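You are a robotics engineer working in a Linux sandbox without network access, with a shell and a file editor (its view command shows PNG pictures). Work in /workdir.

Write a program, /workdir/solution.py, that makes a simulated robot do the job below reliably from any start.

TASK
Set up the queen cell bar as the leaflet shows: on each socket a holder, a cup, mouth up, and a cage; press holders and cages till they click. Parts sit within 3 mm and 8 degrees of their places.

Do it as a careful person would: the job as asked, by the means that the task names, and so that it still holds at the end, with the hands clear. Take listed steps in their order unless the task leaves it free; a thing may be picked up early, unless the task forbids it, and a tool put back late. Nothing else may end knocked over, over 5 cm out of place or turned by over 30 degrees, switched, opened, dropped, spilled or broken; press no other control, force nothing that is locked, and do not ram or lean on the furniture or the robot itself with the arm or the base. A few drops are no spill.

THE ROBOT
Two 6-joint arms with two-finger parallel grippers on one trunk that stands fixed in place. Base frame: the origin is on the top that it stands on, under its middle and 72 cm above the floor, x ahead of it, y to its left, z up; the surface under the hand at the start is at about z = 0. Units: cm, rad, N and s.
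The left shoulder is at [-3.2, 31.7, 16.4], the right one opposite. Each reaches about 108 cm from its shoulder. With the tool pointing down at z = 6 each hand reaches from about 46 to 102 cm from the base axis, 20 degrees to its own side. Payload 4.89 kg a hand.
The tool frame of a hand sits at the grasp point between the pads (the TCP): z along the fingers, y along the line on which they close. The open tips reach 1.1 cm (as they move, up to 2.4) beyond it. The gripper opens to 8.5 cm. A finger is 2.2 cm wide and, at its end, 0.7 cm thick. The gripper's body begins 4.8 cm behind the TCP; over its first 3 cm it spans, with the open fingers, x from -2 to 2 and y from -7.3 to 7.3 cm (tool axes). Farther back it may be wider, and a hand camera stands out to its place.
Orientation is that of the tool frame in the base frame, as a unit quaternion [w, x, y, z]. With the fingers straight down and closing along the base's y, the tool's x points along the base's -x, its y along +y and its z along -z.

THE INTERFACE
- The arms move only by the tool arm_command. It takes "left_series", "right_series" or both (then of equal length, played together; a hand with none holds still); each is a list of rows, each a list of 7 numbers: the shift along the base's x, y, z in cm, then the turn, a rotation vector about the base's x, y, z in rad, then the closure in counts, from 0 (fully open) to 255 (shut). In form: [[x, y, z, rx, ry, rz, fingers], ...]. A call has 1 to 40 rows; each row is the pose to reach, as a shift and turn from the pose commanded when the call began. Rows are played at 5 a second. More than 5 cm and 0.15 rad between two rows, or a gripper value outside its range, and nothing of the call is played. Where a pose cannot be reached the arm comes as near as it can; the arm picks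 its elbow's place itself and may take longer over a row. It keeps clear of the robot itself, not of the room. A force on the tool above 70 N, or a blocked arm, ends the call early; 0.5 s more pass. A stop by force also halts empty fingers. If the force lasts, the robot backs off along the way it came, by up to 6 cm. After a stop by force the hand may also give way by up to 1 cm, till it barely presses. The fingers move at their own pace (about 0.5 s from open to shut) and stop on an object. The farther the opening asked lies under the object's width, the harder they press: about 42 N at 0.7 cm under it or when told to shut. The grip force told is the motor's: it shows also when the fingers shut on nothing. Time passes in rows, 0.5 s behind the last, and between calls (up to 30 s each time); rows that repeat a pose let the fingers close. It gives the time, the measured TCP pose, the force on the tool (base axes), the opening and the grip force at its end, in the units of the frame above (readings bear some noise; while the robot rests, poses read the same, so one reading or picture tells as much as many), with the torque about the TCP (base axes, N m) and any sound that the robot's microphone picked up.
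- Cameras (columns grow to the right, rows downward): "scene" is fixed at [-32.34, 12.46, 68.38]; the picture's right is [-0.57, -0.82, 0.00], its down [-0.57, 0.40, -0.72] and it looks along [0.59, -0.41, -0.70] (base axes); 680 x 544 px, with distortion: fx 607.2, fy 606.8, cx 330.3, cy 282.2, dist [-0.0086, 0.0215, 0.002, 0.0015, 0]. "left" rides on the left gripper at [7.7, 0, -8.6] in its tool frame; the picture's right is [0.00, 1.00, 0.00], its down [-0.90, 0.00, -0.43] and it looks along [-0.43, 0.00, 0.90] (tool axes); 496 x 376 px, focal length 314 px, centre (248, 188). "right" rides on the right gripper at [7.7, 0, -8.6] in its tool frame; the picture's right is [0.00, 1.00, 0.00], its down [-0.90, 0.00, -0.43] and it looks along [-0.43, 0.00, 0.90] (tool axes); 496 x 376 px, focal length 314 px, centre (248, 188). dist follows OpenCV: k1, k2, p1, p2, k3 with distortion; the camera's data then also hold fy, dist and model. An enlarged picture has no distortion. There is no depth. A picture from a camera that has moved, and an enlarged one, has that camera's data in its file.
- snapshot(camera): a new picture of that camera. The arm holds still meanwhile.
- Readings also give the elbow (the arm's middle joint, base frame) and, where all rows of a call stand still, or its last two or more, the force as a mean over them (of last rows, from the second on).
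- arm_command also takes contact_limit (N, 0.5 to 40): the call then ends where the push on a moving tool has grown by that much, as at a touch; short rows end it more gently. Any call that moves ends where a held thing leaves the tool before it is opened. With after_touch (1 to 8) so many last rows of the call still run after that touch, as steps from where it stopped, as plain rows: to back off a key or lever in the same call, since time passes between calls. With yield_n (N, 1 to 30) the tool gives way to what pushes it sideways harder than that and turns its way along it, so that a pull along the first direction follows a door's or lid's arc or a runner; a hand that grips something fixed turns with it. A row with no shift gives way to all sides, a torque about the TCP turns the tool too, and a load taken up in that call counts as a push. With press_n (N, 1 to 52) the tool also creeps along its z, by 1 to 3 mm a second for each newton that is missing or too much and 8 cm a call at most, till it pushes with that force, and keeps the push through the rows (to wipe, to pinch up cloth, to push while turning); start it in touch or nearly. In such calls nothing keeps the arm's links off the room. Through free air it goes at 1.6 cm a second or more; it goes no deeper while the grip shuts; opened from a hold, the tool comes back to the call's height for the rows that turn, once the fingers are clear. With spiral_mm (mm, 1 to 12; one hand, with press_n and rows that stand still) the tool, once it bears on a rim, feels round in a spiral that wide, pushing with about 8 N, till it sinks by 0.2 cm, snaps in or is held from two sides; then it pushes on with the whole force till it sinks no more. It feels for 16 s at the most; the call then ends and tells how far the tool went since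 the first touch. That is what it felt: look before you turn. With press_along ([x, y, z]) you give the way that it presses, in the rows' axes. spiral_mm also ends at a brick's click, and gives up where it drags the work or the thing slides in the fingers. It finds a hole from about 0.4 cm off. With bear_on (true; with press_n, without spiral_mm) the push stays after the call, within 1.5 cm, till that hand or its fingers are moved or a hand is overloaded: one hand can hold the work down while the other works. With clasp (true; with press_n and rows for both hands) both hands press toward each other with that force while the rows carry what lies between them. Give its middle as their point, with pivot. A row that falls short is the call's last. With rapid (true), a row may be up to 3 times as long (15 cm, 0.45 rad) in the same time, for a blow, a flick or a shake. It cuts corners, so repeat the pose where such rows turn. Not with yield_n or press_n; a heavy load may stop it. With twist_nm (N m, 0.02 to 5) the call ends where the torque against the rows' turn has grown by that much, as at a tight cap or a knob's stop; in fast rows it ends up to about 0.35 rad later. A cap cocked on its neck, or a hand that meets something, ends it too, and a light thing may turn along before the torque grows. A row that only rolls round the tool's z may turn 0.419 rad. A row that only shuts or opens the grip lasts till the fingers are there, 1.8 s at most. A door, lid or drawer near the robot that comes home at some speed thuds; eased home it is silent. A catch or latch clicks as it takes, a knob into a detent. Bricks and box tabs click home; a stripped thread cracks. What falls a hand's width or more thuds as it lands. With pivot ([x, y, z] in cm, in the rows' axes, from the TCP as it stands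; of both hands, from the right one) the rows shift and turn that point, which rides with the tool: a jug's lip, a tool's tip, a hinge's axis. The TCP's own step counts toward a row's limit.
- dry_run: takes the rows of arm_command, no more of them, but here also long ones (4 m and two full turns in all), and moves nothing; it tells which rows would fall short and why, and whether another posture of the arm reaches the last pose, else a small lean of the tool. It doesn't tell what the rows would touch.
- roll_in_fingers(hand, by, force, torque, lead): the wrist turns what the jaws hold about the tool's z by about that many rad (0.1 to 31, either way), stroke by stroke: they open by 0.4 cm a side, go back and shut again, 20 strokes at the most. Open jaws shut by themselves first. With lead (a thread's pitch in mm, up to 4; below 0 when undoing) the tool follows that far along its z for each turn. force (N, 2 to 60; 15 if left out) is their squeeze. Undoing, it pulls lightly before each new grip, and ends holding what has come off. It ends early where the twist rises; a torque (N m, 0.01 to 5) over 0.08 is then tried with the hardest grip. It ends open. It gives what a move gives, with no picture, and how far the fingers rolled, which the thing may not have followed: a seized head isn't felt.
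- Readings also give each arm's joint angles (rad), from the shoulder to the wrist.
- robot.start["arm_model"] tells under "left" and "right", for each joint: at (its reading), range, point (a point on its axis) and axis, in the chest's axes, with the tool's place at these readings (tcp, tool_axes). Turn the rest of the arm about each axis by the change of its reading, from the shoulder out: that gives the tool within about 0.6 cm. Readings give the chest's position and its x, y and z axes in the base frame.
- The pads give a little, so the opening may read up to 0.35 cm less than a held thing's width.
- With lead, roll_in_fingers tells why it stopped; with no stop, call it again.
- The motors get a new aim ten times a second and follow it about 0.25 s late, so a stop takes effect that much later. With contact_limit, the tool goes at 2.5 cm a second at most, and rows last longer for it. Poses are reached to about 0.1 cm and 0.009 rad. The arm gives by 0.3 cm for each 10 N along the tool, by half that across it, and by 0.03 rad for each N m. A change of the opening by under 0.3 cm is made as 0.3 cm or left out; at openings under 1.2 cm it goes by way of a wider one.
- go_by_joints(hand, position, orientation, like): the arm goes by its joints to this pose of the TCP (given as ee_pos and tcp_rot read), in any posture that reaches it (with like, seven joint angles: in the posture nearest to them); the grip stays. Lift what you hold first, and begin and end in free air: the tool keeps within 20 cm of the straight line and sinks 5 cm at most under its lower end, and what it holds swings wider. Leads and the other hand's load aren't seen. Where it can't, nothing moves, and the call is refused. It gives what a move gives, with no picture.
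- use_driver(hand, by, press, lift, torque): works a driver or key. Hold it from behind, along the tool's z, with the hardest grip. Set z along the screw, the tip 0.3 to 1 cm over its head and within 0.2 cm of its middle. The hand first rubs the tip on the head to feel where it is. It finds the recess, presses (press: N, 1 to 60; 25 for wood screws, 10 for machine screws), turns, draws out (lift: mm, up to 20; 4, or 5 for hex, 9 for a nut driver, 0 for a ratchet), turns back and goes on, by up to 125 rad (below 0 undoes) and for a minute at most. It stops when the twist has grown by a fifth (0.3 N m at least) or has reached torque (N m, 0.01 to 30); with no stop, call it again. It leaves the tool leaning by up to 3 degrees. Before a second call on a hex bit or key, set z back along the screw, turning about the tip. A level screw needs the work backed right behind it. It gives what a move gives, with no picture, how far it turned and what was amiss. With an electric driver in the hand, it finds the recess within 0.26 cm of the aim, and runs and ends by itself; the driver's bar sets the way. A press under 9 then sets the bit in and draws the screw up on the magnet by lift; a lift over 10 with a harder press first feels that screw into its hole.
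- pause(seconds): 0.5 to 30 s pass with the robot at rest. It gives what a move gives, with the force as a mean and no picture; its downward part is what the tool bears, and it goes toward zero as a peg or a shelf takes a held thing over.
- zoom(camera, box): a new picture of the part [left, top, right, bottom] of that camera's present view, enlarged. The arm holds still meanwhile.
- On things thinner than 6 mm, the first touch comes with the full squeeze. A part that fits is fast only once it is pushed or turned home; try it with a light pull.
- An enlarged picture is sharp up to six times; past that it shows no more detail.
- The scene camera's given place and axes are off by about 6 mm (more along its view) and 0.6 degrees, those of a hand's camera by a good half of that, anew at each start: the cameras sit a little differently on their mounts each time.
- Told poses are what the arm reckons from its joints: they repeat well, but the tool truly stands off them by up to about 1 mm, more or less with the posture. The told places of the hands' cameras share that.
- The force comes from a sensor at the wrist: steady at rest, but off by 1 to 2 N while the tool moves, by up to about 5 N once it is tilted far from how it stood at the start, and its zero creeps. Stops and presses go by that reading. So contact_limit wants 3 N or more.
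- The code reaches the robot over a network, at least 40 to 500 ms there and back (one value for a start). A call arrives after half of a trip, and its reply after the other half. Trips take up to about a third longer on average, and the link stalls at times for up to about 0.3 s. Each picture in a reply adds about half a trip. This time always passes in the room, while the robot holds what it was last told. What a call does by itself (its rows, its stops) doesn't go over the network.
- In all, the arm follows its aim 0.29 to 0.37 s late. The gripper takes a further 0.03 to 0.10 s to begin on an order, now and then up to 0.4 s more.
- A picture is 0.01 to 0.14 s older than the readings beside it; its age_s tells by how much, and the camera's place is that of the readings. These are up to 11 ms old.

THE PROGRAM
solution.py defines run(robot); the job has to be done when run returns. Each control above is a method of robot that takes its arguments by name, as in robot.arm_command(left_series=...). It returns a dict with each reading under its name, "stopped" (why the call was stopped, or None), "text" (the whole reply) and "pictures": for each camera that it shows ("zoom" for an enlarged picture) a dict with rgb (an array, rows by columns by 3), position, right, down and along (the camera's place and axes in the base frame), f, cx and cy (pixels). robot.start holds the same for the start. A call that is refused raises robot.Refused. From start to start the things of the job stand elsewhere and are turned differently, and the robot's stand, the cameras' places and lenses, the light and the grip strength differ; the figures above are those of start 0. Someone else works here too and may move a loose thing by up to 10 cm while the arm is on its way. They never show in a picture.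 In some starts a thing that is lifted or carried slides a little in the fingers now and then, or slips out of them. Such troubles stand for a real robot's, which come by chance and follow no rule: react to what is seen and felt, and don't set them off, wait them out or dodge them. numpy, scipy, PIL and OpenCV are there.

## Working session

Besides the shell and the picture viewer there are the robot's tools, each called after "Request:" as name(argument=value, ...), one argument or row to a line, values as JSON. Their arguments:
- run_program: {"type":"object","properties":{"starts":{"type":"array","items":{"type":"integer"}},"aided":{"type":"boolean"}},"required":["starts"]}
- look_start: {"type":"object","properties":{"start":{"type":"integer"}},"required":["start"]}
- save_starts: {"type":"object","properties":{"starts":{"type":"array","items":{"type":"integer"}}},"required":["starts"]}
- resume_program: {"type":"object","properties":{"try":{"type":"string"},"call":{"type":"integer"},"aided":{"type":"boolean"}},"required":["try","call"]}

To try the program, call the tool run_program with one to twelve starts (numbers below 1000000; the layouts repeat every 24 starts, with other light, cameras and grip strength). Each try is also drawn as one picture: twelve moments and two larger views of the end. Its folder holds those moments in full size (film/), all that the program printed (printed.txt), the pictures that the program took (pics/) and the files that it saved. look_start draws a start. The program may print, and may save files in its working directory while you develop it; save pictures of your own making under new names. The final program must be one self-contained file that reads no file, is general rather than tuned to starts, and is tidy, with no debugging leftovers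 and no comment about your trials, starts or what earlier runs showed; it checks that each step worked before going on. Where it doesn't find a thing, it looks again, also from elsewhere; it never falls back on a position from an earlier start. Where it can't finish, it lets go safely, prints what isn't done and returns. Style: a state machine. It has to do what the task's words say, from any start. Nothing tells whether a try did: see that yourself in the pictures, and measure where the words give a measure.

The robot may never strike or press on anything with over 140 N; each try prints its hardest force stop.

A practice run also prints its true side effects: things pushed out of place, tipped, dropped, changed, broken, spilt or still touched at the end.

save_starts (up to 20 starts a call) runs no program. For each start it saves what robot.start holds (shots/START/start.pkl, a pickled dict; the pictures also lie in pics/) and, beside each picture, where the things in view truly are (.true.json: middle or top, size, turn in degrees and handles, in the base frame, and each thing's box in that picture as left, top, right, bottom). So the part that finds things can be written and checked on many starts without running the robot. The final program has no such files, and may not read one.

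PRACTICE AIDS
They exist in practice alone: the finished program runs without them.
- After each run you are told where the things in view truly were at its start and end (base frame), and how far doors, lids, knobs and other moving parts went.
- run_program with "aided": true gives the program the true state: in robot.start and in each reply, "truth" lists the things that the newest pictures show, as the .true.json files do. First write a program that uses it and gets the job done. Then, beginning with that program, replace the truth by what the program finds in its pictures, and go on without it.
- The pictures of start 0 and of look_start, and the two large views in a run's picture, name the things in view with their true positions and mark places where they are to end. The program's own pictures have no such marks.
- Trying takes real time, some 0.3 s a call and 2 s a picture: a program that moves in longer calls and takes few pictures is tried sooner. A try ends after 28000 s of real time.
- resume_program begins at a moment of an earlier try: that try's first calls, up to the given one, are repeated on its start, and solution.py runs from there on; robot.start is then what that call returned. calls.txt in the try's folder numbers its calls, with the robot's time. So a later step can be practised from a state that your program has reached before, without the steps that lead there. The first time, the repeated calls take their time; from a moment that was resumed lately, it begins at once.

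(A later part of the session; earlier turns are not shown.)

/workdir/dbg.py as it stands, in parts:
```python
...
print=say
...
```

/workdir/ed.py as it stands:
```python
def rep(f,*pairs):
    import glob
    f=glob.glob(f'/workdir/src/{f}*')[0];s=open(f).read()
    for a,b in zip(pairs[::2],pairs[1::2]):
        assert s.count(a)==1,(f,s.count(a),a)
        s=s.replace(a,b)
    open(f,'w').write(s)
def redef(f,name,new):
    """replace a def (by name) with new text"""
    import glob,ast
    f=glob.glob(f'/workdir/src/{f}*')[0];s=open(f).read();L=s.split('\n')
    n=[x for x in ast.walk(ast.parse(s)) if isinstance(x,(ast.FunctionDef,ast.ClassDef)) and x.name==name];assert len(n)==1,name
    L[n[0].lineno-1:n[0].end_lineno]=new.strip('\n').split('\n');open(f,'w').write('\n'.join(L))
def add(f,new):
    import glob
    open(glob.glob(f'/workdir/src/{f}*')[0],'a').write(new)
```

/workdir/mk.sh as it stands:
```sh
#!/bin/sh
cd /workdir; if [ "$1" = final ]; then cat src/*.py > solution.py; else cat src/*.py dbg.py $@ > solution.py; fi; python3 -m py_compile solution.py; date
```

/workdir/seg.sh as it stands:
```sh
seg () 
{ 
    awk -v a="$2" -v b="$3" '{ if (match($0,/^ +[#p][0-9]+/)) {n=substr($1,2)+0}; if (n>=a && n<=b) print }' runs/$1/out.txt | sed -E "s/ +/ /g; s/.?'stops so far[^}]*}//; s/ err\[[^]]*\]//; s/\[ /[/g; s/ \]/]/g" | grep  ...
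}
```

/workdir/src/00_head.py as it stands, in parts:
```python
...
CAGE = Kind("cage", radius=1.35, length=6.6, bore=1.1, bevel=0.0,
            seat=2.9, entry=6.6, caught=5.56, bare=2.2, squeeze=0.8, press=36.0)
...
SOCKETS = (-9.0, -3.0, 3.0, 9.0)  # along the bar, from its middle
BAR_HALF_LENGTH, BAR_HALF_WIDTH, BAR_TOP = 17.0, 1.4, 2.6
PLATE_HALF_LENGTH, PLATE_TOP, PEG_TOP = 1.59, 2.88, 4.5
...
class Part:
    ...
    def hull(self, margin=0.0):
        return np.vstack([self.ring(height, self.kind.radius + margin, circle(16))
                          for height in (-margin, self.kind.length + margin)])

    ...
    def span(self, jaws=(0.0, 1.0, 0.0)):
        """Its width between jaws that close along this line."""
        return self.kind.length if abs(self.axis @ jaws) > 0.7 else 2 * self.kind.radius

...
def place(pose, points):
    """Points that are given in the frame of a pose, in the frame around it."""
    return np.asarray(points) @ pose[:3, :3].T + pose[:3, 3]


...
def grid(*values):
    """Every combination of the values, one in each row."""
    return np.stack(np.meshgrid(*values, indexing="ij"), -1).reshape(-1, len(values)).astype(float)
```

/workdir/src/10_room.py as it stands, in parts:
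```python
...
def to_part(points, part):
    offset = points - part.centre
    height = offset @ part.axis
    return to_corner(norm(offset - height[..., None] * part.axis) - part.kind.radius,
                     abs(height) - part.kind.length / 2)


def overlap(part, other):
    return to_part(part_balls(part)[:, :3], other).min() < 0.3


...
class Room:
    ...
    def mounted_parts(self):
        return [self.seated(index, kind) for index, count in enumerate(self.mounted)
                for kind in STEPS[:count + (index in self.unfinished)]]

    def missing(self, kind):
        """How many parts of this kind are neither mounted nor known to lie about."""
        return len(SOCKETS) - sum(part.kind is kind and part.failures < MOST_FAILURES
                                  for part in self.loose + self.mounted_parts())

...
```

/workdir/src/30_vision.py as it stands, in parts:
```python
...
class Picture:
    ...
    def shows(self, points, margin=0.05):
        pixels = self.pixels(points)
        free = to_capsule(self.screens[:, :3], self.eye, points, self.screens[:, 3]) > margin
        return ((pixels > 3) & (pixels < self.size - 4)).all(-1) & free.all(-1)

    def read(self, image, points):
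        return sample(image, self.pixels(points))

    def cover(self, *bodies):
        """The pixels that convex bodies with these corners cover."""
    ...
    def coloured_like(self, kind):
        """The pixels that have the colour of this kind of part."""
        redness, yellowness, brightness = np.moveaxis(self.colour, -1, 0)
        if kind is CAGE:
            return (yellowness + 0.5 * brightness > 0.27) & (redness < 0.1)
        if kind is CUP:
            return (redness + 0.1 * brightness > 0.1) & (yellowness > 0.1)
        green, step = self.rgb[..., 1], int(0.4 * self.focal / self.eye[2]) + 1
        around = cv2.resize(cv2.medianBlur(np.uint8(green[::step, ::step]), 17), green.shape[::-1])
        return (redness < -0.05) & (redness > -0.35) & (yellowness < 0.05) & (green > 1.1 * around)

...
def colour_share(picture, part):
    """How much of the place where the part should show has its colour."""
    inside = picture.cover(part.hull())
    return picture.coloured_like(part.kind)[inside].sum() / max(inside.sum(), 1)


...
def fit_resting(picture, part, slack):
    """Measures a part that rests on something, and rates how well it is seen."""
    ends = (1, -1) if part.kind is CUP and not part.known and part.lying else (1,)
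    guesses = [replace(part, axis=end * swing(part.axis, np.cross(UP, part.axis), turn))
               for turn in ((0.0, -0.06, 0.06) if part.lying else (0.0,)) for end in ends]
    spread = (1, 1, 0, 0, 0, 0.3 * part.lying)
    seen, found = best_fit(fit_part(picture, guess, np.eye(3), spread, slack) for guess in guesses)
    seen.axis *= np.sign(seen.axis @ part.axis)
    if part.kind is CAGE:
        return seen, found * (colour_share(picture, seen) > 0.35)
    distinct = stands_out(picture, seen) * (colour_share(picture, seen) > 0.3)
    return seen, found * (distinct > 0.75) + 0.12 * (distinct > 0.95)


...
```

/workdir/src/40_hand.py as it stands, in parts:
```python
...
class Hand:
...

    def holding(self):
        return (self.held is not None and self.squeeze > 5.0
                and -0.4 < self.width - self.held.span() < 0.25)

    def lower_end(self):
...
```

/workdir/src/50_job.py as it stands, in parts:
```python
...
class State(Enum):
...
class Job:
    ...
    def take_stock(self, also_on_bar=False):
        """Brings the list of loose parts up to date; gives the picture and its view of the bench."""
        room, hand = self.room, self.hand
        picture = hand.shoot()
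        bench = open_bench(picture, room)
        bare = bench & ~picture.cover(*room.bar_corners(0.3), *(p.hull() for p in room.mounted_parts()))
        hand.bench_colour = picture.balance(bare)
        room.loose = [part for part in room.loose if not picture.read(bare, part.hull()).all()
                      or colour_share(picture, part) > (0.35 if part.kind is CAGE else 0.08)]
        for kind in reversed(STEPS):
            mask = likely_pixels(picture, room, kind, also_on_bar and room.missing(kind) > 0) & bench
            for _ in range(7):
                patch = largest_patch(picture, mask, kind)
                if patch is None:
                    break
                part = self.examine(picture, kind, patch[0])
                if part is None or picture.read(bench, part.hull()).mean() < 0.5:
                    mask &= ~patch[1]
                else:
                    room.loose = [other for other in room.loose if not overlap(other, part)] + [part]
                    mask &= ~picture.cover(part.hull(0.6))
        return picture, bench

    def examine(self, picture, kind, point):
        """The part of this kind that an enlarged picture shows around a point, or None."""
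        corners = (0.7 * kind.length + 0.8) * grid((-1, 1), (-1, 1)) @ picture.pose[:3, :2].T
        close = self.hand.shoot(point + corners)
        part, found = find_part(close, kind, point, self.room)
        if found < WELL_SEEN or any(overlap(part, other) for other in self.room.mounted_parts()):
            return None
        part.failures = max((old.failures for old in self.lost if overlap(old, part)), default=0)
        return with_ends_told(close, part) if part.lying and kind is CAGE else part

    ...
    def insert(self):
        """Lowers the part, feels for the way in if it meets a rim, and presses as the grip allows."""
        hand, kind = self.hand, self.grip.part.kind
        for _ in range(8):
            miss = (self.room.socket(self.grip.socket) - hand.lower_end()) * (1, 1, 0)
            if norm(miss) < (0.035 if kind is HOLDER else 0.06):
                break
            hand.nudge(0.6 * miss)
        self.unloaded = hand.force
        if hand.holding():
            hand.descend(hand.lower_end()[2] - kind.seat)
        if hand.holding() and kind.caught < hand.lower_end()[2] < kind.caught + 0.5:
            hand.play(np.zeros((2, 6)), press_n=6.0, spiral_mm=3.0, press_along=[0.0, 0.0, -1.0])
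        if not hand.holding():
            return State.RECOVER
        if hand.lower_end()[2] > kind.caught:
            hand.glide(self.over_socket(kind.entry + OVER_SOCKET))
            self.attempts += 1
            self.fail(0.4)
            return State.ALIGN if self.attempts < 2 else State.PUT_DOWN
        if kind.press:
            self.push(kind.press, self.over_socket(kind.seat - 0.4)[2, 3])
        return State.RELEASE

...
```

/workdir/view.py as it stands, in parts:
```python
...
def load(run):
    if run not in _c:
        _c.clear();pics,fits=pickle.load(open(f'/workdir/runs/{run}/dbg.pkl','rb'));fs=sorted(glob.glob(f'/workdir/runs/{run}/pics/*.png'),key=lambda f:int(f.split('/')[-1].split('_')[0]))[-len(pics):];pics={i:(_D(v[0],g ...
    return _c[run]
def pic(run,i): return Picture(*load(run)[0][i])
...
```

View /workdir/v/a.png

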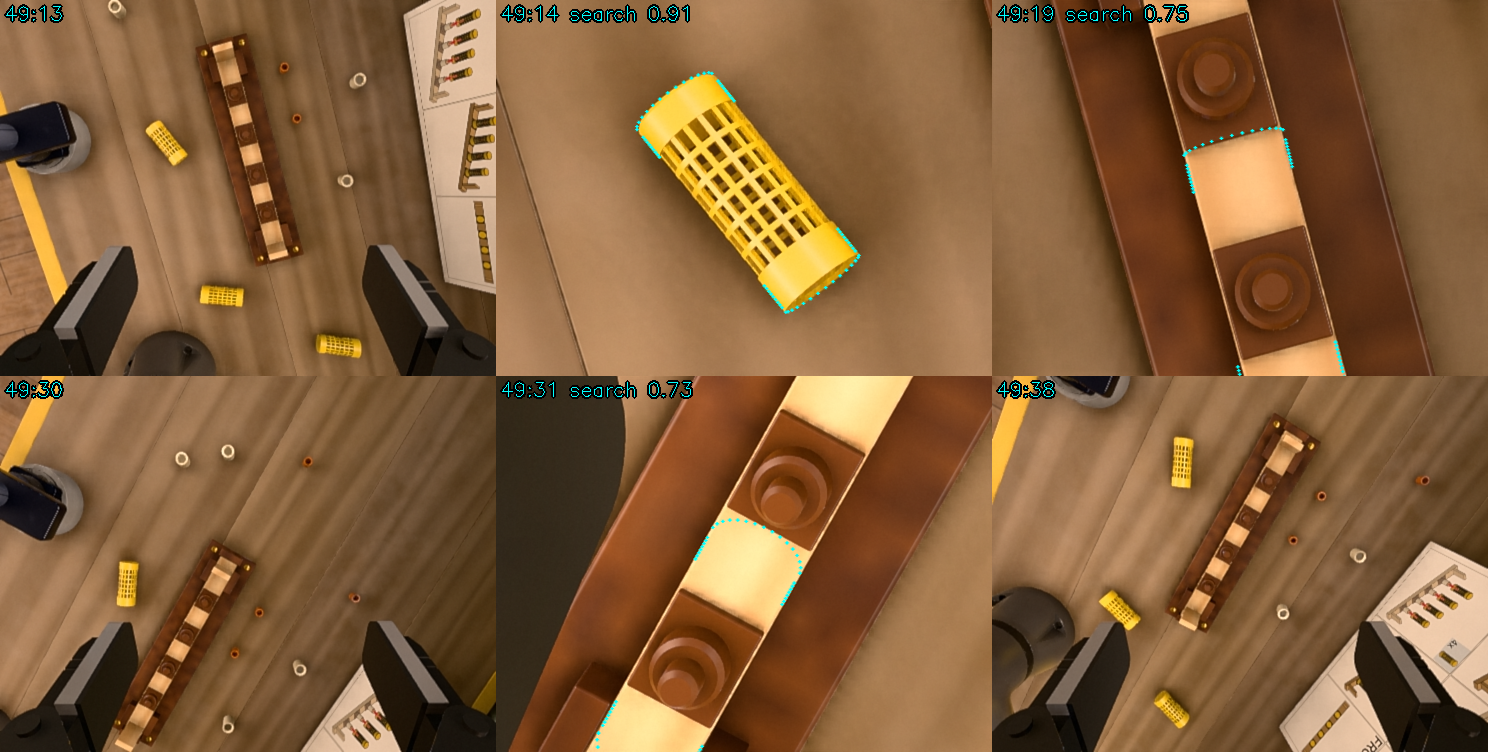

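```bash
cd /workdir && export OMP_NUM_THREADS=1 && cat src/20_plan.py | sed -n 1,280p; ls runs | wc -l; ls runs | tr '\n' ' '; ls shots | wc -l
```

```text
# ------------------------------------------------------------- choosing a grip

HOVER = 5.0          # the hand looks at a part from so far before its grip
OVER_SOCKET = 1.0    # and at a socket with the part so far above what is on it
LEANS = np.radians([-58, 46])  # how the tool may be tilted while it mounts a part
LYING_TILTS = np.radians([-30, -15, 0, 15, 33, 39, 45, 51, 57, 62])  # ... and while it takes one
STANDING_TILTS = np.radians([-36, -27, -18, -9, 0, 12, 25, 35, 45])
STEEP = np.radians(-30)  # a standing part that is taken with this tilt can be laid down


@dataclass
class Grip:
    """A way to take a loose part, and where the part then goes."""
    arm: Arm
    part: Part
    pose: np.ndarray = None
    approach: np.ndarray = None  # from the grip to the pose that the hand comes from
    opening: float = FULL_OPENING
    cost: float = 0.0
    socket: int = None           # None: the part is put down again, for a better grip
    target: np.ndarray = None
    pressed: bool = False        # whether the part has been pressed onto its socket


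def pad_cover(part, poses, aside=0.0):
    """Where along a part's axis, or a line beside it, the pads begin, and how much they cover."""
    heights, axes = np.linspace(0, part.kind.length, 67), poses[:, :3, :3]
    origins = poses[:, :3, 3] + aside * np.cross(axes[..., 1], part.axis)
    points = (part.along(heights) - origins[:, None]) @ axes
    inside = ((abs(points[..., 0]) < PAD_HALF_WIDTH) & (points[..., 2] < PAD_TIP)
              & (points[..., 2] > PAD_TIP - PAD_LENGTH))
    return np.where(inside, heights, heights[-1]).min(1), inside.sum(1) * heights[1]


def spare_depth(part, poses):
    """How far a part can go on past being caught, before the pads meet the rim around it."""
    free = np.min([pad_cover(part, poses, aside)[0] for aside in (-0.65, 0.0, 0.65)], 0)
    return free - (part.kind.entry - part.kind.caught)


def under_tcp(axes, opening):
    """How far the pads reach below the TCP."""
    return PAD_HALF_WIDTH * abs(axes[:, 2, 0]) - pad_tip(opening) * axes[:, 2, 2]


def grip_poses(part, turn=0.0):
    """Tool poses that have the part between the pads; their tilts; which hold it by a pad's edge.

    For a lying part, turn is the angle between its axis and the pads' faces.
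    """
    kind = part.kind
    if part.lying:
        heading = bearing(part.axis) + turn
        span = part.span(level(heading + np.pi / 2))
        stations = (kind.length / 2 - 0.2 if span < kind.length else 0.8) * np.linspace(-1, 1, 11)
        yaw, tilt, station = grid([heading, heading + np.pi], LYING_TILTS, stations).T
        axes = tool_axes(yaw, tilt)
        position = (part.centre + station[:, None] * level(heading)
                    - (pad_tip(span) - 0.45) * axes[..., 2]
                    + np.clip(tilt, -0.6, 0.6)[:, None] * axes[..., 0])
        position[:, 2] = part.centre[2] - kind.radius + 0.22 + under_tcp(axes, span)
        return make_pose(axes, position), tilt, abs(station) / stations[-1] * bool(turn)
    yaw, tilt, edge = grid(circle(24), STANDING_TILTS, [0, -1, 1]).T
    axes = tool_axes(yaw, tilt)
    crossing = np.where(edge, 0.6 * edge, -np.clip(1.45 * tilt, -1.05, 1.05))
    height = max(kind.bare, kind.length - 2.8) + 0.05 + 0.1 * abs(tilt) - kind.length / 2
    position = (part.centre + height[:, None] * UP
                - crossing[:, None] * axes[..., 0] - PAD_TIP * axes[..., 2])
    return make_pose(axes, position), tilt, abs(edge)


def lean_of(axis):
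    """The tilt at which a tool holds upright a part that has this axis in its frame."""
    return np.arctan2(axis[..., 0], -axis[..., 2])


def tightness(clearance):
    """A cost that grows as room runs out."""
    return np.where(clearance > 0, 1.2 * np.maximum(1.5 - clearance, 0) ** 2, np.inf)


def travel(arm, joints, start=None):
    start = arm.joints if start is None else start
    return np.nan_to_num(abs(joints - start).max(-1), nan=np.inf, posinf=np.inf)


def reluctance(arm, joints):
    """A cost for postures like those in which something has failed."""
    return np.nan_to_num(2.5 * np.exp(-(arm.from_shunned(joints) / 7.0) ** 2).sum(-1))


def clear_grips(room, arm, part, poses, costs):
    """The best of these poses that the arm has room for, as grips, the cheapest first."""
    grips = []
    joints = arm.solve(poses)
    costs = costs + 0.2 * travel(arm, joints) + reluctance(arm, joints)
    for batch in np.array_split(np.argsort(costs), len(costs) // 40 + 1):
        if not len(batch) or any(grip.cost + 1.0 < costs[batch[0]] for grip in grips):
            break
        for slack, extra in ((1.5, 0.0), (0.9, 1.0), (0.55, 2.5)):
            opening = part.span(poses[0, :3, 1]) + slack
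            free = batch[room.clearance(arm, joints[batch], opening, skip=part) > 0]
            for backward in (0.0, 1.0):
                approach = UP - backward * poses[free, :3, 2]
                approach *= HOVER / approach[:, 2:]
                gaps = [room.clearance(arm, arm.solve(shifted(poses[free], share * approach)),
                                       opening, skip=part) for share in (0.0, 0.4, 1.0)]
                totals = costs[free] + extra + 0.3 * backward + tightness(np.min(gaps, 0))
                grips += [Grip(arm, part, pose, way, opening, total)
                          for pose, way, total in zip(poses[free], approach, totals) if total < np.inf]
    return sorted(grips, key=lambda grip: grip.cost)


def holding_poses(held, axes, point):
    """Tool poses with these axes that bring the held part's lower end to the point."""
    return make_pose(axes, point - axes @ held.along(0.0))


def best_mounting(room, arm, held, sockets, start=None):
    """Cost, socket and tool pose of the best way to mount a held part."""
    kind = held.kind
    turns = np.radians([0, -15, 15, -30, 30, -45, 45])
    side, turn = grid([-np.pi / 2, np.pi / 2], turns).T
    axes = tool_axes(bearing(room.bar[:3, 0]) + side + turn, lean_of(held.axis) + 0 * turn)
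    best = np.inf, None, None
    for socket in sockets:
        poses = holding_poses(held, axes, room.socket(socket, kind.seat))
        rises = (-0.3, kind.entry - kind.seat + OVER_SOCKET, HOVER + 1.0)
        joints = [arm.solve(shifted(poses, rise * UP)) for rise in rises]
        gap = room.clearance(arm, np.vstack(joints), 2 * kind.radius + 1.0, skip=socket)
        cost = (tightness(gap.reshape(3, -1).min(0)) + 1.5 * abs(turn)
                + 0.2 * travel(arm, joints[0], start) + reluctance(arm, joints[1]))
        if cost.min() < best[0] - 0.5:
            best = cost.min(), socket, poses[cost.argmin()]
    return best


def direct_grip(room, arm, part, sockets):
    """The best grip in which this arm can take the part straight to a socket, or None."""
    if part.lying and not part.known:
        return None
    kind = part.kind
    poses, _, by_edge = grip_poses(part)
    begin, cover = pad_cover(part, poses)
    lean = lean_of(part.axis @ poses[:, :3, :3])
    wanted = min(kind.length - kind.bare - 0.1, 2.1)
    usable = ((lean > LEANS[0]) & (lean < LEANS[1])
              & (begin > kind.bare - 0.1) & (cover > 0.7 * wanted) & (spare_depth(part, poses) > 0.12))
    if not part.lying:
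        costs = 3.0 * abs(lean) + 1.0 * np.maximum(lean, 0)
    elif kind is CAGE:
        costs = 3.0 * abs(lean + np.pi / 4) + 0.5 * abs(begin - kind.length / 2)
    else:
        costs = 6.0 * abs(lean) + 3.0 * abs(begin - kind.bare - 0.1)
    best, tried = None, {}
    for grip in clear_grips(room, arm, part, poses[usable], (costs + 1.5 * by_edge)[usable]):
        if best is not None and grip.cost + 0.3 > best.cost or len(tried) > 8:
            break
        held = part.moved(np.linalg.inv(grip.pose))
        key = round(float(lean_of(held.axis)), 2)
        if key not in tried:
            tried[key] = cost, socket, target = best_mounting(room, arm, held, sockets, arm.solve(grip.pose))
            if socket is not None and (best is None or grip.cost + cost < best.cost):
                best = replace(grip, cost=grip.cost + cost, socket=socket, target=target)
    return best


def resting_poses(held, axes, spot):
    """Tool poses with these axes that put the held part down on the bench at the spot."""
    centre, axis = axes @ held.centre, axes @ held.axis
    slope = np.minimum(abs(axis[:, 2]), 1.0)
    under_part = held.kind.length / 2 * slope + held.kind.radius * np.sqrt(1 - slope ** 2) - centre[:, 2]
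    position = spot - centre
    position[:, 2] = np.maximum(under_part + 0.03, under_tcp(axes, held.span()) + 0.2)
    return make_pose(axes, position)


def resting_places(room, arm, held, tilt, near):
    """Yields tool poses that put a held part down in the open, the nearest first."""
    spots = place(room.bar, grid(np.arange(-30, 31, 6), np.arange(-20, 21, 4), [0]))
    space = np.minimum(room.to_work(spots + UP), room.to_furniture(spots + UP) - 3.0)
    order = np.argsort(norm(spots - near) - 4.0 * np.minimum(space, 8.0))
    yaws = circle(12)
    for spot in spots[order[space[order] > 4.5]][:14]:
        poses = resting_poses(held, tool_axes(yaws, tilt + 0 * yaws), spot)
        joints = [arm.solve(shifted(poses, rise * UP)) for rise in (0.0, HOVER)]
        gap = room.clearance(arm, np.vstack(joints), held.span() + 1.5)
        yield from poses[(gap.reshape(2, -1).min(0) > 0.3) & (reluctance(arm, joints[1]) < 1.0)]


def relay_grip(room, arm, part, sockets):
    """A grip and a place to put the part down such that it can be mounted from there, or None."""
    overturned = not part.lying and part.axis[2] < 0
    grips = []
    skews = (0.0, -0.4, 0.4) if room.care < 1 and part.kind is not CAGE else (0.0,)
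    for by_ends, skew in grid((0, 1), skews) if part.lying else [(0, 0)]:
        poses, tilts, by_edge = grip_poses(part, by_ends * np.pi / 2 + skew)
        begin, cover = pad_cover(part, poses)
        usable = cover > min(0.35 * part.kind.length, 1.4)
        costs = (2.0 * abs(tilts) + 1.5 * (by_edge + by_ends) + 5.0 * abs(skew)
                 + 0.5 * abs(begin + cover / 2 - part.kind.length / 2)
                 + 15.0 * overturned * (tilts > STEEP))
        grips += clear_grips(room, arm, part, poses[usable], costs[usable])
    if not grips:
        return None
    grip = min(grips, key=lambda each: each.cost)
    held = replace(part.moved(np.linalg.inv(grip.pose)), known=True)
    tilt = lean_of(grip.pose[2, :3])
    later = copy(room)
    later.loose, later.care = [each for each in room.loose if each is not part], 1.0
    if overturned and tilt > STEEP:
        target = next(resting_places(later, arm, held, tilt, part.centre), None)
        return None if target is None else replace(grip, target=target)
    plans = []
    places = resting_places(later, arm, held, tilt + overturned * np.pi / 2, part.centre)
    for count, target in enumerate(places):
        for taker in room.arms if count > 20 else [arm]:
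            sequel = with_other_at_rest(later, taker, direct_grip, held.moved(target), sockets)
            if sequel is not None:
                plans.append(replace(grip, cost=grip.cost + sequel.cost, target=target))
        if plans and count >= 11 or count > 60:
            break
    return min(plans, key=lambda plan: plan.cost, default=None)


def best_grip(room, working_arm, parts, sockets):
    """The grip to go on with: straight to a socket, else to a better place, else to make room."""
    neighbours = [other for other in room.loose if other not in parts and other.failures < 3
                  and any(to_part(part.centre, other) < 6.0 for part in parts)]
    tight = copy(room)
    tight.care = LEAST_CARE
    for where, planner, choice in ((room, direct_grip, parts), (room, relay_grip, parts),
                                   (room, relay_grip, neighbours), (tight, relay_grip, parts)):
        grips = [with_other_at_rest(where, arm, planner, part, sockets)
                 for part in choice for arm in room.arms]
        if any(grips):
            return min(filter(None, grips), key=lambda grip: (
                grip.cost + 2.0 * grip.part.failures + 1.0 * (grip.arm is not working_arm)))
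    return None


def rest_posture(room, arm):
    """Raised, and turned outward as far as the wall allows, so that the shoulder is out of the way."""
    turns = np.arange(0.7, -2.65, -0.05)
    postures = np.array([(turn, -0.2, 0.95, 0.75, np.pi / 2, 0.0) for turn in turns])
    if room.bar is None:
        return np.r_[arm.joints[0], postures[0, 1:]]
    _, _, end, link, _ = arm.skeleton(postures)
    free = local(room.bar, end + WRIST_LINK * link)[:, 1] < WALL_BEHIND_BAR - 10.0
    return postures[-1 if free.all() else max(free.argmin() - 1, 0)]


def with_other_at_rest(room, arm, planner, *arguments):
    """Plans for an arm as if the other one had already made way."""
    other = room.other(arm)
    joints, other.joints = other.joints, rest_posture(room, other)
    try:
        return planner(room, arm, *arguments)
    finally:
        other.joints = joints


def viewing_posture(room, arm, mount, target, distance, directions, tolerance):
    """Cost and joint angles of a view of the target from about one of these directions."""
    yaw, tilt = grid(circle(24), np.radians(np.arange(-30, 76, 10))).T
    axes = tool_axes(yaw, tilt)
    poses = make_pose(axes, target - axes @ place(mount, (0.0, -0.12 * distance, distance)))
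    eyes, joints = (poses @ mount)[:, :3, 3], arm.solve(poses)
    off = np.arccos(np.minimum(unit(eyes - target) @ np.transpose(directions), 1)).min(1) / tolerance
    usable = (off < 1) & room.in_sight(eyes, target, arm, joints)
    if not usable.any():
        return np.inf, None
    gap = np.minimum(*(room.clearance(arm, joints[usable], opening, floor=TRAVEL_FLOOR)
                       for opening in (2.0, FULL_OPENING)))
    cost = tightness(gap - 0.5) + travel(arm, joints[usable]) + reluctance(arm, joints[usable]) + 1.5 * off[usable]
    return cost.min(), joints[usable][cost.argmin()]
89
003_start10 003_start3 004_start22 005_start6 006_start10 007_start6 008_start0 008_start1 009_start10 009_start11 009_start12 009_start2 009_start3 009_start4 009_start5 009_start6 009_start7 009_start8 009_start9 010_start2 010_start3 011_start13 011_start14 011_start15 011_start16 011_start17 011_start18 011_start19 011_start2 012_start15 012_start2 012_start3 013_start0 013_start1 013_start14 013_start20 013_start23 013_start3 013_start4 013_start5 013_start6 013_start7 013_start8 013_start9 014_start20 014_start3 014_start4 014_start6 014_start7 014_start9 015_start10 015_start12 015_start21 015_start22 015_start4 015_start7 016_start10 016_start11 016_start12 016_start21 016_start22 016_start23 016_start4 016_start7 017_start24 017_start27 017_start30 017_start33 017_start38 017_start45 018_start27 018_start30 018_start31 018_start33 018_start38 018_start45 019_start30 020_start48 020_start49 020_start50 020_start51 020_start52 020_start53 020_start54 020_start55 020_start56 020_start57 020_start58 020_start59 24
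```

```bash
cd /workdir && export OMP_NUM_THREADS=1 && cat dev.py | head -40; cat > ex/col.py <<'E'
exec(open('/workdir/view.py').read())
runs=sorted(os.path.basename(os.path.dirname(f)) for f in glob.glob('runs/0[12]*/dbg.pkl'))
seen=set()
for run in runs[::-1]:
    s=run.split('start')[1]
    if s in seen: continue
    seen.add(s)
    try: pics,fits=load(run)
    except Exception as e: continue
    bars=[f for f in fits if f[0]=='bar']
    if not bars: continue
    bar=bars[-1][4][0]
    C=[];W=[];Bc=[]
    for f in [f for f in fits if f[0]=='find_part' and f[4][0] is not None and f[4][0].kind is CAGE and f[4][1]>.8 and f[4][0].centre[2]<2][:4]:
        p=pic(run,f[2]);m=p.cover(f[4][0].hull())&p.coloured_like(CAGE)
        C.append(np.median(p.colour[m],0))
    n=0
    for i in sorted(pics):
        if i<12 or pics[i][0]['f']>330: continue
        p=pic(run,i);pts=place(bar,grid([-6,0,6],[0],[BAR_TOP]));ok=p.shows(pts)
        if ok.any(): W+=list(p.read(p.colour,pts[ok]));n+=1;Bc=p.bench_colour
        if n>=3: break
    if C and W:
        C=np.array(C);W=np.array(W);k=W[:,1]+.5*W[:,2]
        print(run,'bench',Bc,'cage',C[C[:,1].argmin()],C[C[:,1].argmax()],'wood',W[k.argmax()],round(k.max(),2))
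E
python3 ex/col.py
```

```text
import json,pickle,glob,time,sys
SRC=''.join(open(f).read() for f in sorted(glob.glob('/workdir/src/*.py')))
exec(compile(SRC,'src','exec'))
np.set_printoptions(precision=2,suppress=True,linewidth=170)
KN={'cup holder':HOLDER,'cell cup':CUP,'cell cage':CAGE}
BARS={10:(23.5,0,-90),18:(23.5,-15,-90),20:(28.5,-5,-90)}
def truth(s):
    th={}
    for c in ['scene','left','right']:
        for t in json.load(open(f'/workdir/shots/{s%24}/pics/000_{c}.true.json'))['things']: th[(t['name'],tuple(t['centre']))]=t
    return list(th.values())
def true_room(s):
    st=pickle.load(open(f'/workdir/shots/{s%24}/start.pkl','rb'))
    room=Room([Arm('left',st),Arm('right',st)]);b=BARS.get(s%24)
    for t in truth(s):
        y=np.radians(t['yaw'])
        if t['name'] in KN: room.loose.append(Part(KN[t['name']],np.array(t['centre'])*[1,1,1.35/1.4 if t['tilt'] else 1],level(y) if t['tilt'] else UP,True))
        if t['name']=='queen cell bar': b=(*t['centre'][:2],t['yaw'])
        if 'leaflet' in t['name']: room.leaflet=flat_pose(*t['centre'][:2],y)@flat_pose(0,-9.65,0)
    room.bar=flat_pose(b[0],b[1],np.radians(b[2]));room.bulky=[(place(room.bar,[50,37,0]),10,17)]
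    return roomTraceback (most recent call last):
  File "/workdir/ex/col.py", line 1, in <module>
    exec(open('/workdir/view.py').read())
    ~~~~^^^^^^^^^^^^^^^^^^^^^^^^^^^^^^^^^
  File "<string>", line 24, in <module>
IndexError: list index out of range
```

```bash
cd /workdir && export OMP_NUM_THREADS=1 && sed -i "1s/.*/__name__='x';exec(open('\/workdir\/view.py').read())/" ex/col.py && python3 ex/col.py
```

```text
020_start59 bench [0.26 0.41 4.77] cage [-0.06  0.55  0.52] [-0.03  0.68  0.47] wood [-0.03 -0.    0.53] 0.26
020_start58 bench [0.21 0.3  4.75] cage [-0.02  0.51  0.58] [-0.    0.7   0.37] wood [0.2  0.33 5.32] 2.99
020_start57 bench [0.19 0.31 4.9 ] cage [-0.    0.49  0.33] [0.01 0.96 0.4 ] wood [-0.01  0.    0.5 ] 0.25
020_start56 bench [0.25 0.4  4.57] cage [0.   1.22 0.26] [0.   1.33 0.24] wood [-0.03 -0.02  0.6 ] 0.27
020_start55 bench [0.19 0.31 4.72] cage [-0.01  0.59  0.57] [-0.01  0.97  0.48] wood [0.18 0.32 5.21] 2.92
020_start54 bench [0.19 0.28 4.89] cage [-0.01  1.06  0.41] [0.01 1.32 0.13] wood [0.18 0.32 5.32] 2.97
020_start53 bench [0.15 0.22 5.16] cage [0.   0.4  0.24] [0.02 0.63 0.1 ] wood [0.15 0.22 5.33] 2.89
020_start52 bench [0.21 0.34 4.8 ] cage [-0.12  0.4   0.9 ] [-0.05  1.17  0.65] wood [-0.04 -0.11  0.63] 0.21
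020_start51 bench [0.2  0.31 4.75] cage [-0.02  0.79  0.54] [-0.01  1.21  0.45] wood [-0.01  0.01  0.52] 0.26
020_start50 bench [0.25 0.37 4.51] cage [-0.03  1.09  0.65] [-0.03  1.23  0.64] wood [0.22 0.33 5.19] 2.92
020_start49 bench [0.29 0.41 4.61] cage [-0.09  0.72  0.67] [-0.01  1.43  0.37] wood [-0.03 -0.02  0.71] 0.33
020_start48 bench [0.26 0.41 4.68] cage [-0.02  0.45  0.54] [-0.01  0.82  0.42] wood [-0.    0.02  0.47] 0.25
018_start45 bench [0.28 0.45 4.77] cage [-0.04  0.65  0.54] [-0.03  1.14  0.41] wood [-0.02 -0.02  0.53] 0.24
018_start38 bench [0.21 0.27 4.76] cage [-0.01  0.63  0.54] [-0.    0.84  0.5 ] wood [-0.01  0.02  0.55] 0.29
018_start33 bench [0.19 0.31 4.87] cage [-0.01  0.49  0.45] [-0.    0.56  0.48] wood [0.   0.05 0.51] 0.3
018_start31 bench [0.21 0.3  4.99] cage [-0.1   1.3   0.41] [-0.05  1.53  0.37] wood [0.05 0.33 5.53] 3.1
018_start30 bench [0.26 0.35 4.99] cage [-0.    0.46  0.27] [0.02 0.8  0.28] wood [0.22 0.29 5.36] 2.97
018_start27 bench [0.23 0.33 4.64] cage [-0.03  0.68  0.56] [-0.03  0.98  0.49] wood [-0.02 -0.02  0.48] 0.22
017_start24 bench [0.2  0.38 4.68] cage [-0.02  0.74  0.61] [-0.01  1.19  0.47] wood [-0.02 -0.05  0.62] 0.26
016_start7 bench [0.24 0.3  4.89] cage [-0.05  0.45  0.48] [-0.1   0.63  0.52] wood [0.22 0.33 5.36] 3.01
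016_start4 bench [0.18 0.3  4.92] cage [-0.02  0.28  0.56] [-0.01  0.42  0.48] wood [-0.    0.04  0.53] 0.31
016_start23 bench [0.38 0.45 4.63] cage [-0.13  0.34  0.69] [-0.07  0.69  0.59] wood [-0.05 -0.01  0.61] 0.29
016_start22 bench [0.25 0.53 4.39] cage [-0.01  0.94  0.45] [-0.01  1.15  0.52] wood [-0.05 -0.15  0.77] 0.23
016_start21 bench [0.21 0.3  4.66] cage [-0.04  1.07  0.64] [-0.04  1.48  0.67] wood [-0.03 -0.03  0.57] 0.25
016_start12 bench [0.27 0.49 4.43] cage [-0.03  0.77  0.7 ] [-0.03  1.36  0.43] wood [-0.01 -0.01  0.49] 0.23
016_start11 bench [0.27 0.4  4.73] cage [-0.04  0.45  0.73] [-0.02  0.89  0.47] wood [-0.02 -0.02  0.72] 0.34
016_start10 bench [0.21 0.25 4.89] cage [-0.    0.84  0.37] [0.   1.43 0.34] wood [0.21 0.3  5.23] 2.91
014_start9 bench [0.22 0.33 4.73] cage [-0.05  0.48  0.61] [-0.01  0.88  0.53] wood [-0.01  0.01  0.62] 0.32
014_start6 bench [0.19 0.27 4.86] cage [-0.02  0.44  0.51] [-0.    0.75  0.42] wood [0.19 0.31 5.33] 2.97
014_start3 bench [0.17 0.23 4.85] cage [-0.01  0.42  0.43] [-0.01  0.55  0.49] wood [-0.    0.03  0.52] 0.29
014_start20 bench [0.19 0.25 4.8 ] cage [0.   0.74 0.55] [-0.    1.1   0.37] wood [0.15 0.27 5.43] 2.98
```

```bash
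cd /workdir && export OMP_NUM_THREADS=1 && . ./seg.sh; grep -h PHANTOM runs/020_start5*/out.txt; seg 020_start50 108 140 170; python3 view.py 3 496 020_start50 258 259 020_start53 13 20 020_start50 115 121
```

```text
PHANTOM 259 cage [ 44.13 -10.1    1.35] ([43.8, -9.4, 1.4], 90)
PHANTOM 20 cup [39.45 45.26  0.6 ] ([39.5, 45.0, 0.8], 0)
 p108 fit_seated holder [28.42 3.01 4.9] [-0. 0. 1.] found 0.99 d[-0.08 0.04 0.2] 0.3deg
 p108 with_ends_told [-0. 0. 1.] True
 TRUE seated1 holder d[-0.01 0.03 0.] tilt 0 yaw -42.0
APPROACH t=173 #108 [1, 1, 0, 0] loose 10 left holder[36.15 24.78 1.] [0. 0. 1.] tilt 0 cost 0.7 sock 2 fails 0
 #109 l n8 at[36.19 24.74 8.09] F[-0.3 0.1 0.1] w3.33/0 
 p111 find_part holder none at [27.17 28.24 1.4]
 p112 find_part holder none at [27.55 34.47 1.4]
 p113 fit_resting holder [36.22 24.93 1.] [0. 0. 1.] found 1.08 d[0.07 0.15 0.] 0.0deg
 p113 with_ends_told [0. 0. 1.] True
PICK t=178 #113 [1, 1, 0, 0] loose 10 
 #114 l n11 at[36.21 24.93 3.01] F[0.1 0.4 0.2] w3.33/0 
 #115 l n1 at[36.22 24.93 3.02] F[0.3 0.3 0.3] w1.78/28 low[36.22 24.94 0.01] 
 p116 fit_held holder [36.18 24.88 1.08] [0. -0. 1.] found 0.88 d[-0.05 -0.05 0.1] 0.0deg
 TRUE ref holder d[-0.13 -0.03 0.02] tilt 0 yaw -80.0
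 #117 l n4 at[36.2 24.93 8.02] F[0. 0. 0.] w1.44/15 low[36.2 24.94 5.01] 
ALIGN t=188 #117 [1, 1, 0, 0] loose 9 
 #118 l n16 at[28.51 -3.02 8.48] F[0.2 0.5 0.] w1.55/33 low[28.53 -3.04 5.47] 
 p119 bar True [28.47 0.02] -89.88
 #120 l n1 at[28.48 -3.02 8.56] F[-0.4 0.1 0.] w1.55/34 low[28.48 -3.01 5.55] 
 p121 fit_held holder [28.66 -2.88 6.77] [0. -0. 1.] found 0.24 d[0.23 0.12 0.13] 0.0deg
 TRUE held holder d[0.1 0. 4.66] tilt 3 yaw -109.0
 #122 l n1 at[28.49 -3.02 8.56] F[-0.3 0.5 0.1] w1.55/34 low[28.49 -3.01 5.55] 
 p123 fit_held holder [28.55 -2.89 6.93] [0. -0. 1.] found 0.22 d[0.13 0.12 0.29] 0.0deg
 TRUE held holder d[0.11 0.01 4.65] tilt 3 yaw -110.0
 #124 l n1 at[28.45 -2.93 8.48] F[0. -0.1 -0.6] w1.55/34 low[28.47 -2.94 5.47] 
 p125 fit_held holder [27.48 -2.99 6.3] [-0. 0. 1.] found 0.31 d[-0.88 -0.04 -0.25] 0.0deg
 TRUE held holder d[0.07 0.05 4.66] tilt 3 yaw -109.0
PUT_DOWN t=199 #125 [1, 1, 0, 0] loose 9 
 #126 l n22 at[38.49 -0.76 8.93] F[-0.5 0.5 0.2] w1.55/34 low[38.48 -0.77 5.92] 
 #127 l n5 at[40.49 -0. 8.1] F[-0.5 0.4 -0.1] w1.55/34 low[40.47 -0.01 5.09] 
LET_GO t=208 #127 [1, 1, 0, 0] loose 9 
 #128 l n15 at[40.52 0.02 3.02] F[0.3 0.1 0.5] w1.55/34 low[40.5 0.02 0.01] 
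 #129 l n1 at[40.52 0.02 3.02] F[0.2 0. 0.3] w3.33/0 low[40.5 0.02 0.01] 
 #130 l n4 at[40.51 0.05 8.02] F[0.2 0. -0.3] w3.33/0 
INSPECT t=215 #130 [1, 1, 0, 0] loose 10 
 #131 l n5 at[35.73 -0.01 15.69] F[0.1 1. 1.] w8.51/0 
 p132 fit_resting holder [40.48 -0. 1.] [0. 0. 1.] found 0.00 d[0. -0. 0.] 0.0deg
 p132 with_ends_told [0. 0. 1.] False
SEARCH t=217 #132 [1, 1, 0, 0] loose 9 
 #133 l n8 at[35.5 2.33 39.3] F[-0.5 0.7 0.2] w8.51/0 
 p135 find_part cage [28.92 -8.14 3.95] [0.04 1. 0.] found 0.32
 p136 find_part cage [29.94 -12.53 3.95] [-0.81 0.58 0.] found 0.20
 p137 find_part cage [27.95 0.25 3.95] [0.43 0.9 0.] found 0.00
 p138 find_part cage [31.31 7.25 2.55] [-0.06 1. 0.] found 0.00
 p139 find_part cage [29.8 13.05 3.95] [0.34 0.94 0.] found 0.00
 p140 find_part holder none at [14.4 -26.4 1.4]
```

View /workdir/v/a.png

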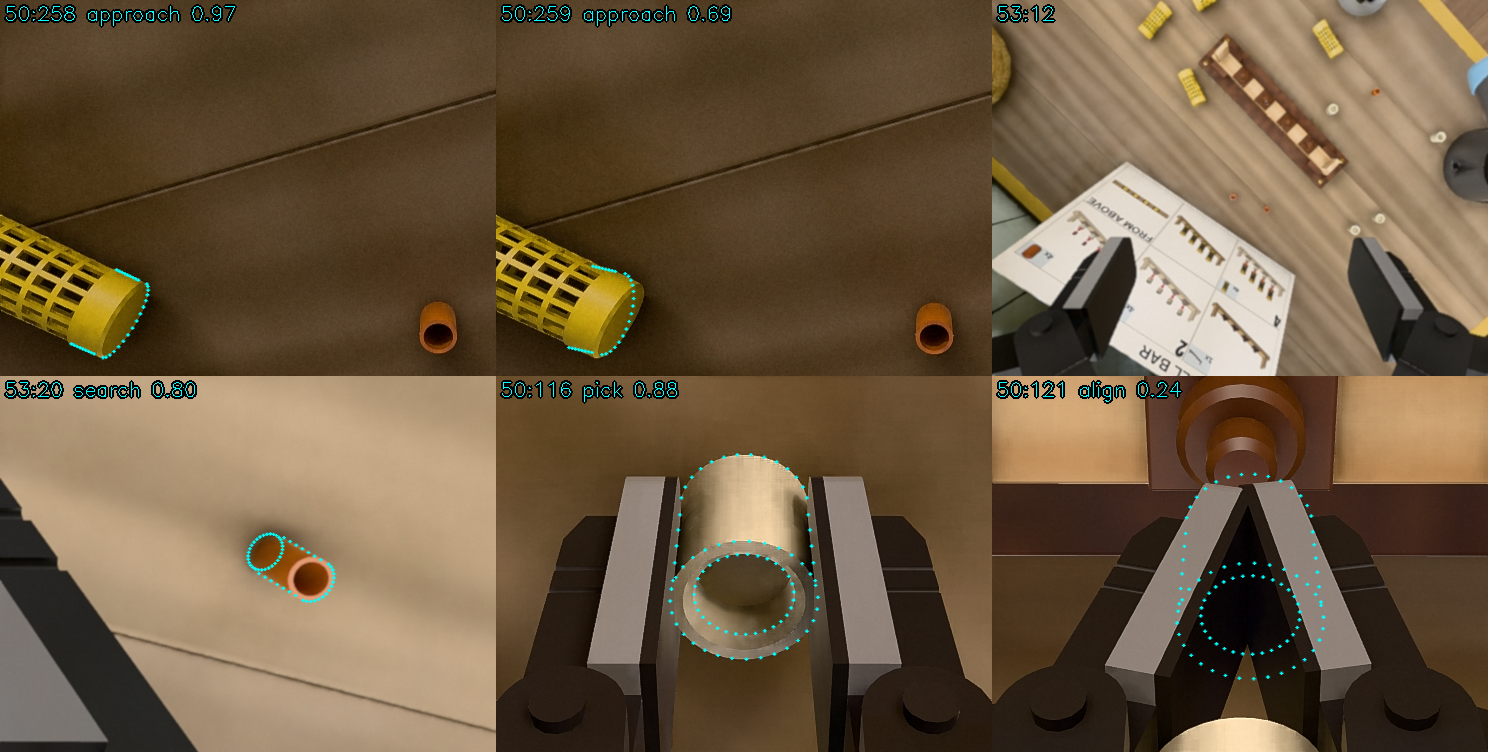

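```bash
cd /workdir && export OMP_NUM_THREADS=1 && . ./seg.sh; seg 020_start59 104 128 170;  seg 020_start53 20 20; seg 020_start53 223 232; grep -A3 "^ *#14[0-9]\|^ *p1[45][0-9]" runs/020_start50/out.txt | grep "holder \[" | head -5; cat runs/020_start50/printed.txt | tail -5
```

```text
 #104 l n7 at[8.1 -15.31 8.01] F[1. 0.1 0.4] w3.35/0 
 p106 find_part holder none at [2.94 -20.5 1.4]
 p107 find_part holder none at [2.53 -4.71 1.4]
 p108 fit_resting holder [8.07 -15.29 1.] [0. 0. 1.] found 1.12 d[-0.04 0.03 0.] 0.0deg
 p108 with_ends_told [0. 0. 1.] True
PICK t=153 #108 [1, 1, 0, 0] loose 10 
 #109 l n10 at[8.1 -15.3 2.99] F[0.3 -0.3 1.] w3.35/0 
 #110 l n1 at[8.1 -15.3 3.] F[0.8 0.1 0.8] w1.77/34 low[8.08 -15.3 0.01] 
 p111 fit_held holder [8.13 -15.27 1.03] [0. -0. 1.] found 0.85 d[0.02 0.02 0.04] 0.0deg
 TRUE ref holder d[-0.01 -0. 0.01] tilt 0 yaw 73.0
 #112 l n4 at[8.04 -15.27 8.06] F[0.5 0.5 -0.5] w1.77/34 low[8.02 -15.27 5.07] 
ALIGN t=163 #112 [1, 1, 0, 0] loose 9 
 #113 l n14 at[29.33 -24.35 8.47] F[-0.2 0.1 0.1] w1.49/19 low[29.32 -24.38 5.48] 
 p114 bar True [27.32 -22.26] -44.93
 #115 l n1 at[29.41 -24.38 8.44] F[-0.4 0.7 0.4] w1.49/18 low[29.41 -24.38 5.45] 
 p116 fit_held holder [29.51 -24.3 6.52] [-0. -0. 1.] found 0.19 d[0.05 0.08 0.03] 0.0deg
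 TRUE held holder d[-0.03 -0. 4.85] tilt 8 yaw 68.0
 #117 l n1 at[29.4 -24.37 8.56] F[-0.3 0.5 0.3] w1.49/19 low[29.4 -24.37 5.57] 
 p118 fit_held holder [29.59 -24.18 6.65] [-0. -0. 1.] found 0.20 d[0.15 0.2 0.06] 0.0deg
 TRUE held holder d[-0.02 -0. 4.85] tilt 8 yaw 68.0
 #119 l n1 at[29.53 -24.31 8.55] F[-0.3 0. -0.2] w1.49/19 low[29.53 -24.31 5.56] 
 p120 fit_held holder [29.64 -24.15 6.54] [-0. -0. 1.] found 0.19 d[0.09 0.15 -0.05] 0.0deg
 TRUE held holder d[-0.03 0.03 4.85] tilt 8 yaw 68.0
PUT_DOWN t=172 #120 [1, 1, 0, 0] loose 9 
 #121 l n9 at[27.29 -39.17 7.99] F[0.4 0.6 -0.2] w1.49/19 low[27.26 -39.17 5.] 
LET_GO t=175 #121 [1, 1, 0, 0] loose 9 
 #122 l n15 at[27.33 -39.16 3.01] F[0.6 0.6 0.8] w1.49/19 low[27.3 -39.16 0.02] 
 #123 l n1 at[27.35 -39.19 3.03] F[0.5 0.4 1.2] w3.29/0 low[27.33 -39.17 0.04] 
 #124 l n4 at[27.33 -39.2 8.03] F[1. 0. -0.2] w3.29/0 
INSPECT t=182 #124 [1, 1, 0, 0] loose 10 
 #125 l n7 at[23.47 -36.52 15.42] F[1.8 0.9 1.3] w8.49/0 
 p126 fit_resting holder [27.35 -39.19 1.] [0. 0. 1.] found 0.00 d[0.08 -0.02 0.] 0.0deg
 p126 with_ends_told [0. 0. 1.] True
SEARCH t=185 #126 [1, 1, 0, 0] loose 9 
 #127 l n12 at[14.6 -25.72 35.01] F[4.1 1.1 2.] w8.49/0 
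 p20 find_part cup [39.45 45.26 0.6] [0.27 0.96 0.] found 0.80
PHANTOM 20 cup [39.45 45.26 0.6] ([39.5, 45.0, 0.8], 0)
 p223 fit_seated cup [28.37 2.08 5.84] [-0. 0.01 1.] found 0.84 d[0. 0.03 0.04] 0.5deg
 p223 with_ends_told [-0. 0.01 1.] True
 TRUE seated2 cup d[0.13 -0.05 0.] tilt 0 yaw -4.0
APPROACH t=347 #223 [2, 2, 2, 1] loose 5 left cup[39.51 45.38 0.6] [0.28 0.96 -0.] tilt 62 cost 4.1 sock 3 fails 0
 #224 r n38 at[-11.32 -68.09 62.6] F[0. -0.2 1.4] w8.5/0 
 #225 l n25 at[40.01 47.08 7.28] F[-1. -1.1 -0.8] w2.73/0 
 p227 find_part holder none at [52.76 33.65 1.4]
 p228 find_part holder none at [49.04 31.33 1.4]
 p229 fit_resting cup [39.47 44.99 0.6] [0.34 0.94 0.] found 0.37 d[-0.04 -0.38 0.] 3.8deg
SEARCH t=363 #229 [2, 2, 2, 1] loose 4 
 #230 l n10 at[42.93 49.8 38.69] F[-0.6 -0.5 -0.6] w8.5/0 
 p232 find_part cup none at [42.55 70.8 1.4]
    p146 find_part holder [35.96  1.91  0.9 ] [0.5  0.87 0.  ] found 0.96
    p148 fit_resting holder [36.    1.78  0.9 ] [0.5  0.86 0.  ] found 1.07 d[ 0.04 -0.13  0.  ] 0.2deg
    p150 fit_resting holder [35.99  1.79  0.9 ] [0.5  0.87 0.  ] found 1.05 d[-0.01  0.01  0.  ] 0.2deg
    p159 fit_resting holder [22.19 32.32  1.  ] [0. 0. 1.] found 1.08 d[-0.03  0.19  0.  ] 0.0deg
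```

```bash
cd /workdir && export OMP_NUM_THREADS=1 && cat > ex/col2.py <<'E'
__name__='x';exec(open('/workdir/view.py').read())
runs=sorted(os.path.basename(os.path.dirname(f)) for f in glob.glob('runs/0[12]*/dbg.pkl'))
seen=set()
for run in runs[::-1]:
    s=run.split('start')[1]
    if s in seen: continue
    pics,fits=load(run)
    F=[f for f in fits if f[0] in('find_part','fit_resting','fit_seated') and f[4][0] is not None and f[4][0].kind is CAGE and f[4][1]>.7 and (f[4][0].centre[2]<2 or f[0]=='fit_seated')]
    if len(F)<8: continue
    seen.add(s)
    R=[]
    for f in F:
        p=pic(run,f[2]);c=p.colour[p.cover(f[4][0].hull())];b=(c[:,1]+.5*c[:,2]>.27)&(c[:,0]<.1)
        R.append([f[2],b.mean(),(b&(c[:,1]>.08)).mean(),(b&(c[:,1]>.12)).mean(),(b&(c[:,1]>.16)).mean(),f[0]=='fit_seated'])
    R=np.array(R);print(run,len(R),R[R[:,3].argmin()])
E
python3 ex/col2.py
```

```text
020_start59 22 [304.     0.83   0.64   0.6    0.57   0.  ]
020_start58 21 [341.     0.94   0.94   0.7    0.69   1.  ]
020_start57 22 [310.     0.82   0.82   0.82   0.82   1.  ]
020_start56 24 [329.     0.81   0.81   0.81   0.81   1.  ]
020_start55 22 [354.     0.74   0.74   0.74   0.74   1.  ]
020_start54 20 [317.     0.84   0.8    0.8    0.8    1.  ]
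020_start53 20 [360.     0.76   0.68   0.67   0.66   1.  ]
020_start52 23 [15.    0.95  0.74  0.7   0.64  0.  ]
020_start51 21 [340.     0.76   0.76   0.76   0.76   1.  ]
020_start50 38 [327.     0.96   0.88   0.88   0.87   0.  ]
020_start48 19 [17.    0.59  0.59  0.59  0.55  0.  ]
016_start7 19 [18.    0.92  0.91  0.85  0.79  0.  ]
016_start4 20 [17.    0.48  0.37  0.34  0.32  0.  ]
016_start22 19 [409.     0.88   0.88   0.88   0.88   0.  ]
016_start12 24 [388.     0.97   0.81   0.79   0.78   0.  ]
016_start11 19 [36.    0.85  0.75  0.68  0.59  0.  ]
016_start10 26 [41.    0.89  0.89  0.89  0.89  0.  ]
014_start9 15 [261.     0.89   0.86   0.83   0.8    0.  ]
014_start6 17 [298.     0.94   0.93   0.88   0.85   0.  ]
014_start3 13 [21.    0.89  0.87  0.8   0.75  0.  ]
014_start20 9 [288.     0.88   0.84   0.82   0.79   0.  ]
```

```bash
cd /workdir && export OMP_NUM_THREADS=1 && python3 - <<'E'
from ed import *
rep('30','''            return (yellowness + 0.5 * brightness > 0.27) & (redness < 0.1)''','''            return (yellowness > np.maximum(0.27 - 0.5 * brightness, 0.1)) & (redness < 0.1)''',
'''        return seen, found * (colour_share(picture, seen) > 0.35)''','''        return seen, found * (colour_share(picture, seen) > 0.33)''')
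rep('10','''    def missing(self, kind):''','''    def has_place_for(self, part):
        """Whether a loose part can be there, with what is on the sockets."""
        pegs = place(self.bar, grid(SOCKETS, [0], [PEG_TOP]))
        pierced = part.kind is CAGE and part.lying and to_part(pegs, part).min() < 0.3
        return not pierced and not any(overlap(part, other) for other in self.mounted_parts())

    def missing(self, kind):''')
rep('40','''    def holding(self):
        return (self.held is not None and self.squeeze > 5.0
                and -0.4 < self.width - self.held.span() < 0.25)
''','''    def feels_part(self):
        return self.held is not None and self.squeeze > 5.0

    def holding(self):
        """Whether the fingers have the part by the width by which they took it."""
        return self.feels_part() and -0.4 < self.width - self.held.span() < 0.25
''')
rep('50','''any(overlap(part, other) for other in self.room.mounted_parts()):''','''not self.room.has_place_for(part):''',
'''        if hand.holding():
            self.attempts += 1
            return State.PUT_DOWN''','''        if hand.feels_part():
            self.attempts += 1
            return State.PUT_DOWN''',
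'''(0.35 if part.kind is CAGE else 0.08)''','''(0.3 if part.kind is CAGE else 0.08)''')
E
./mk.sh
```

```text
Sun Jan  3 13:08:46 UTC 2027
```

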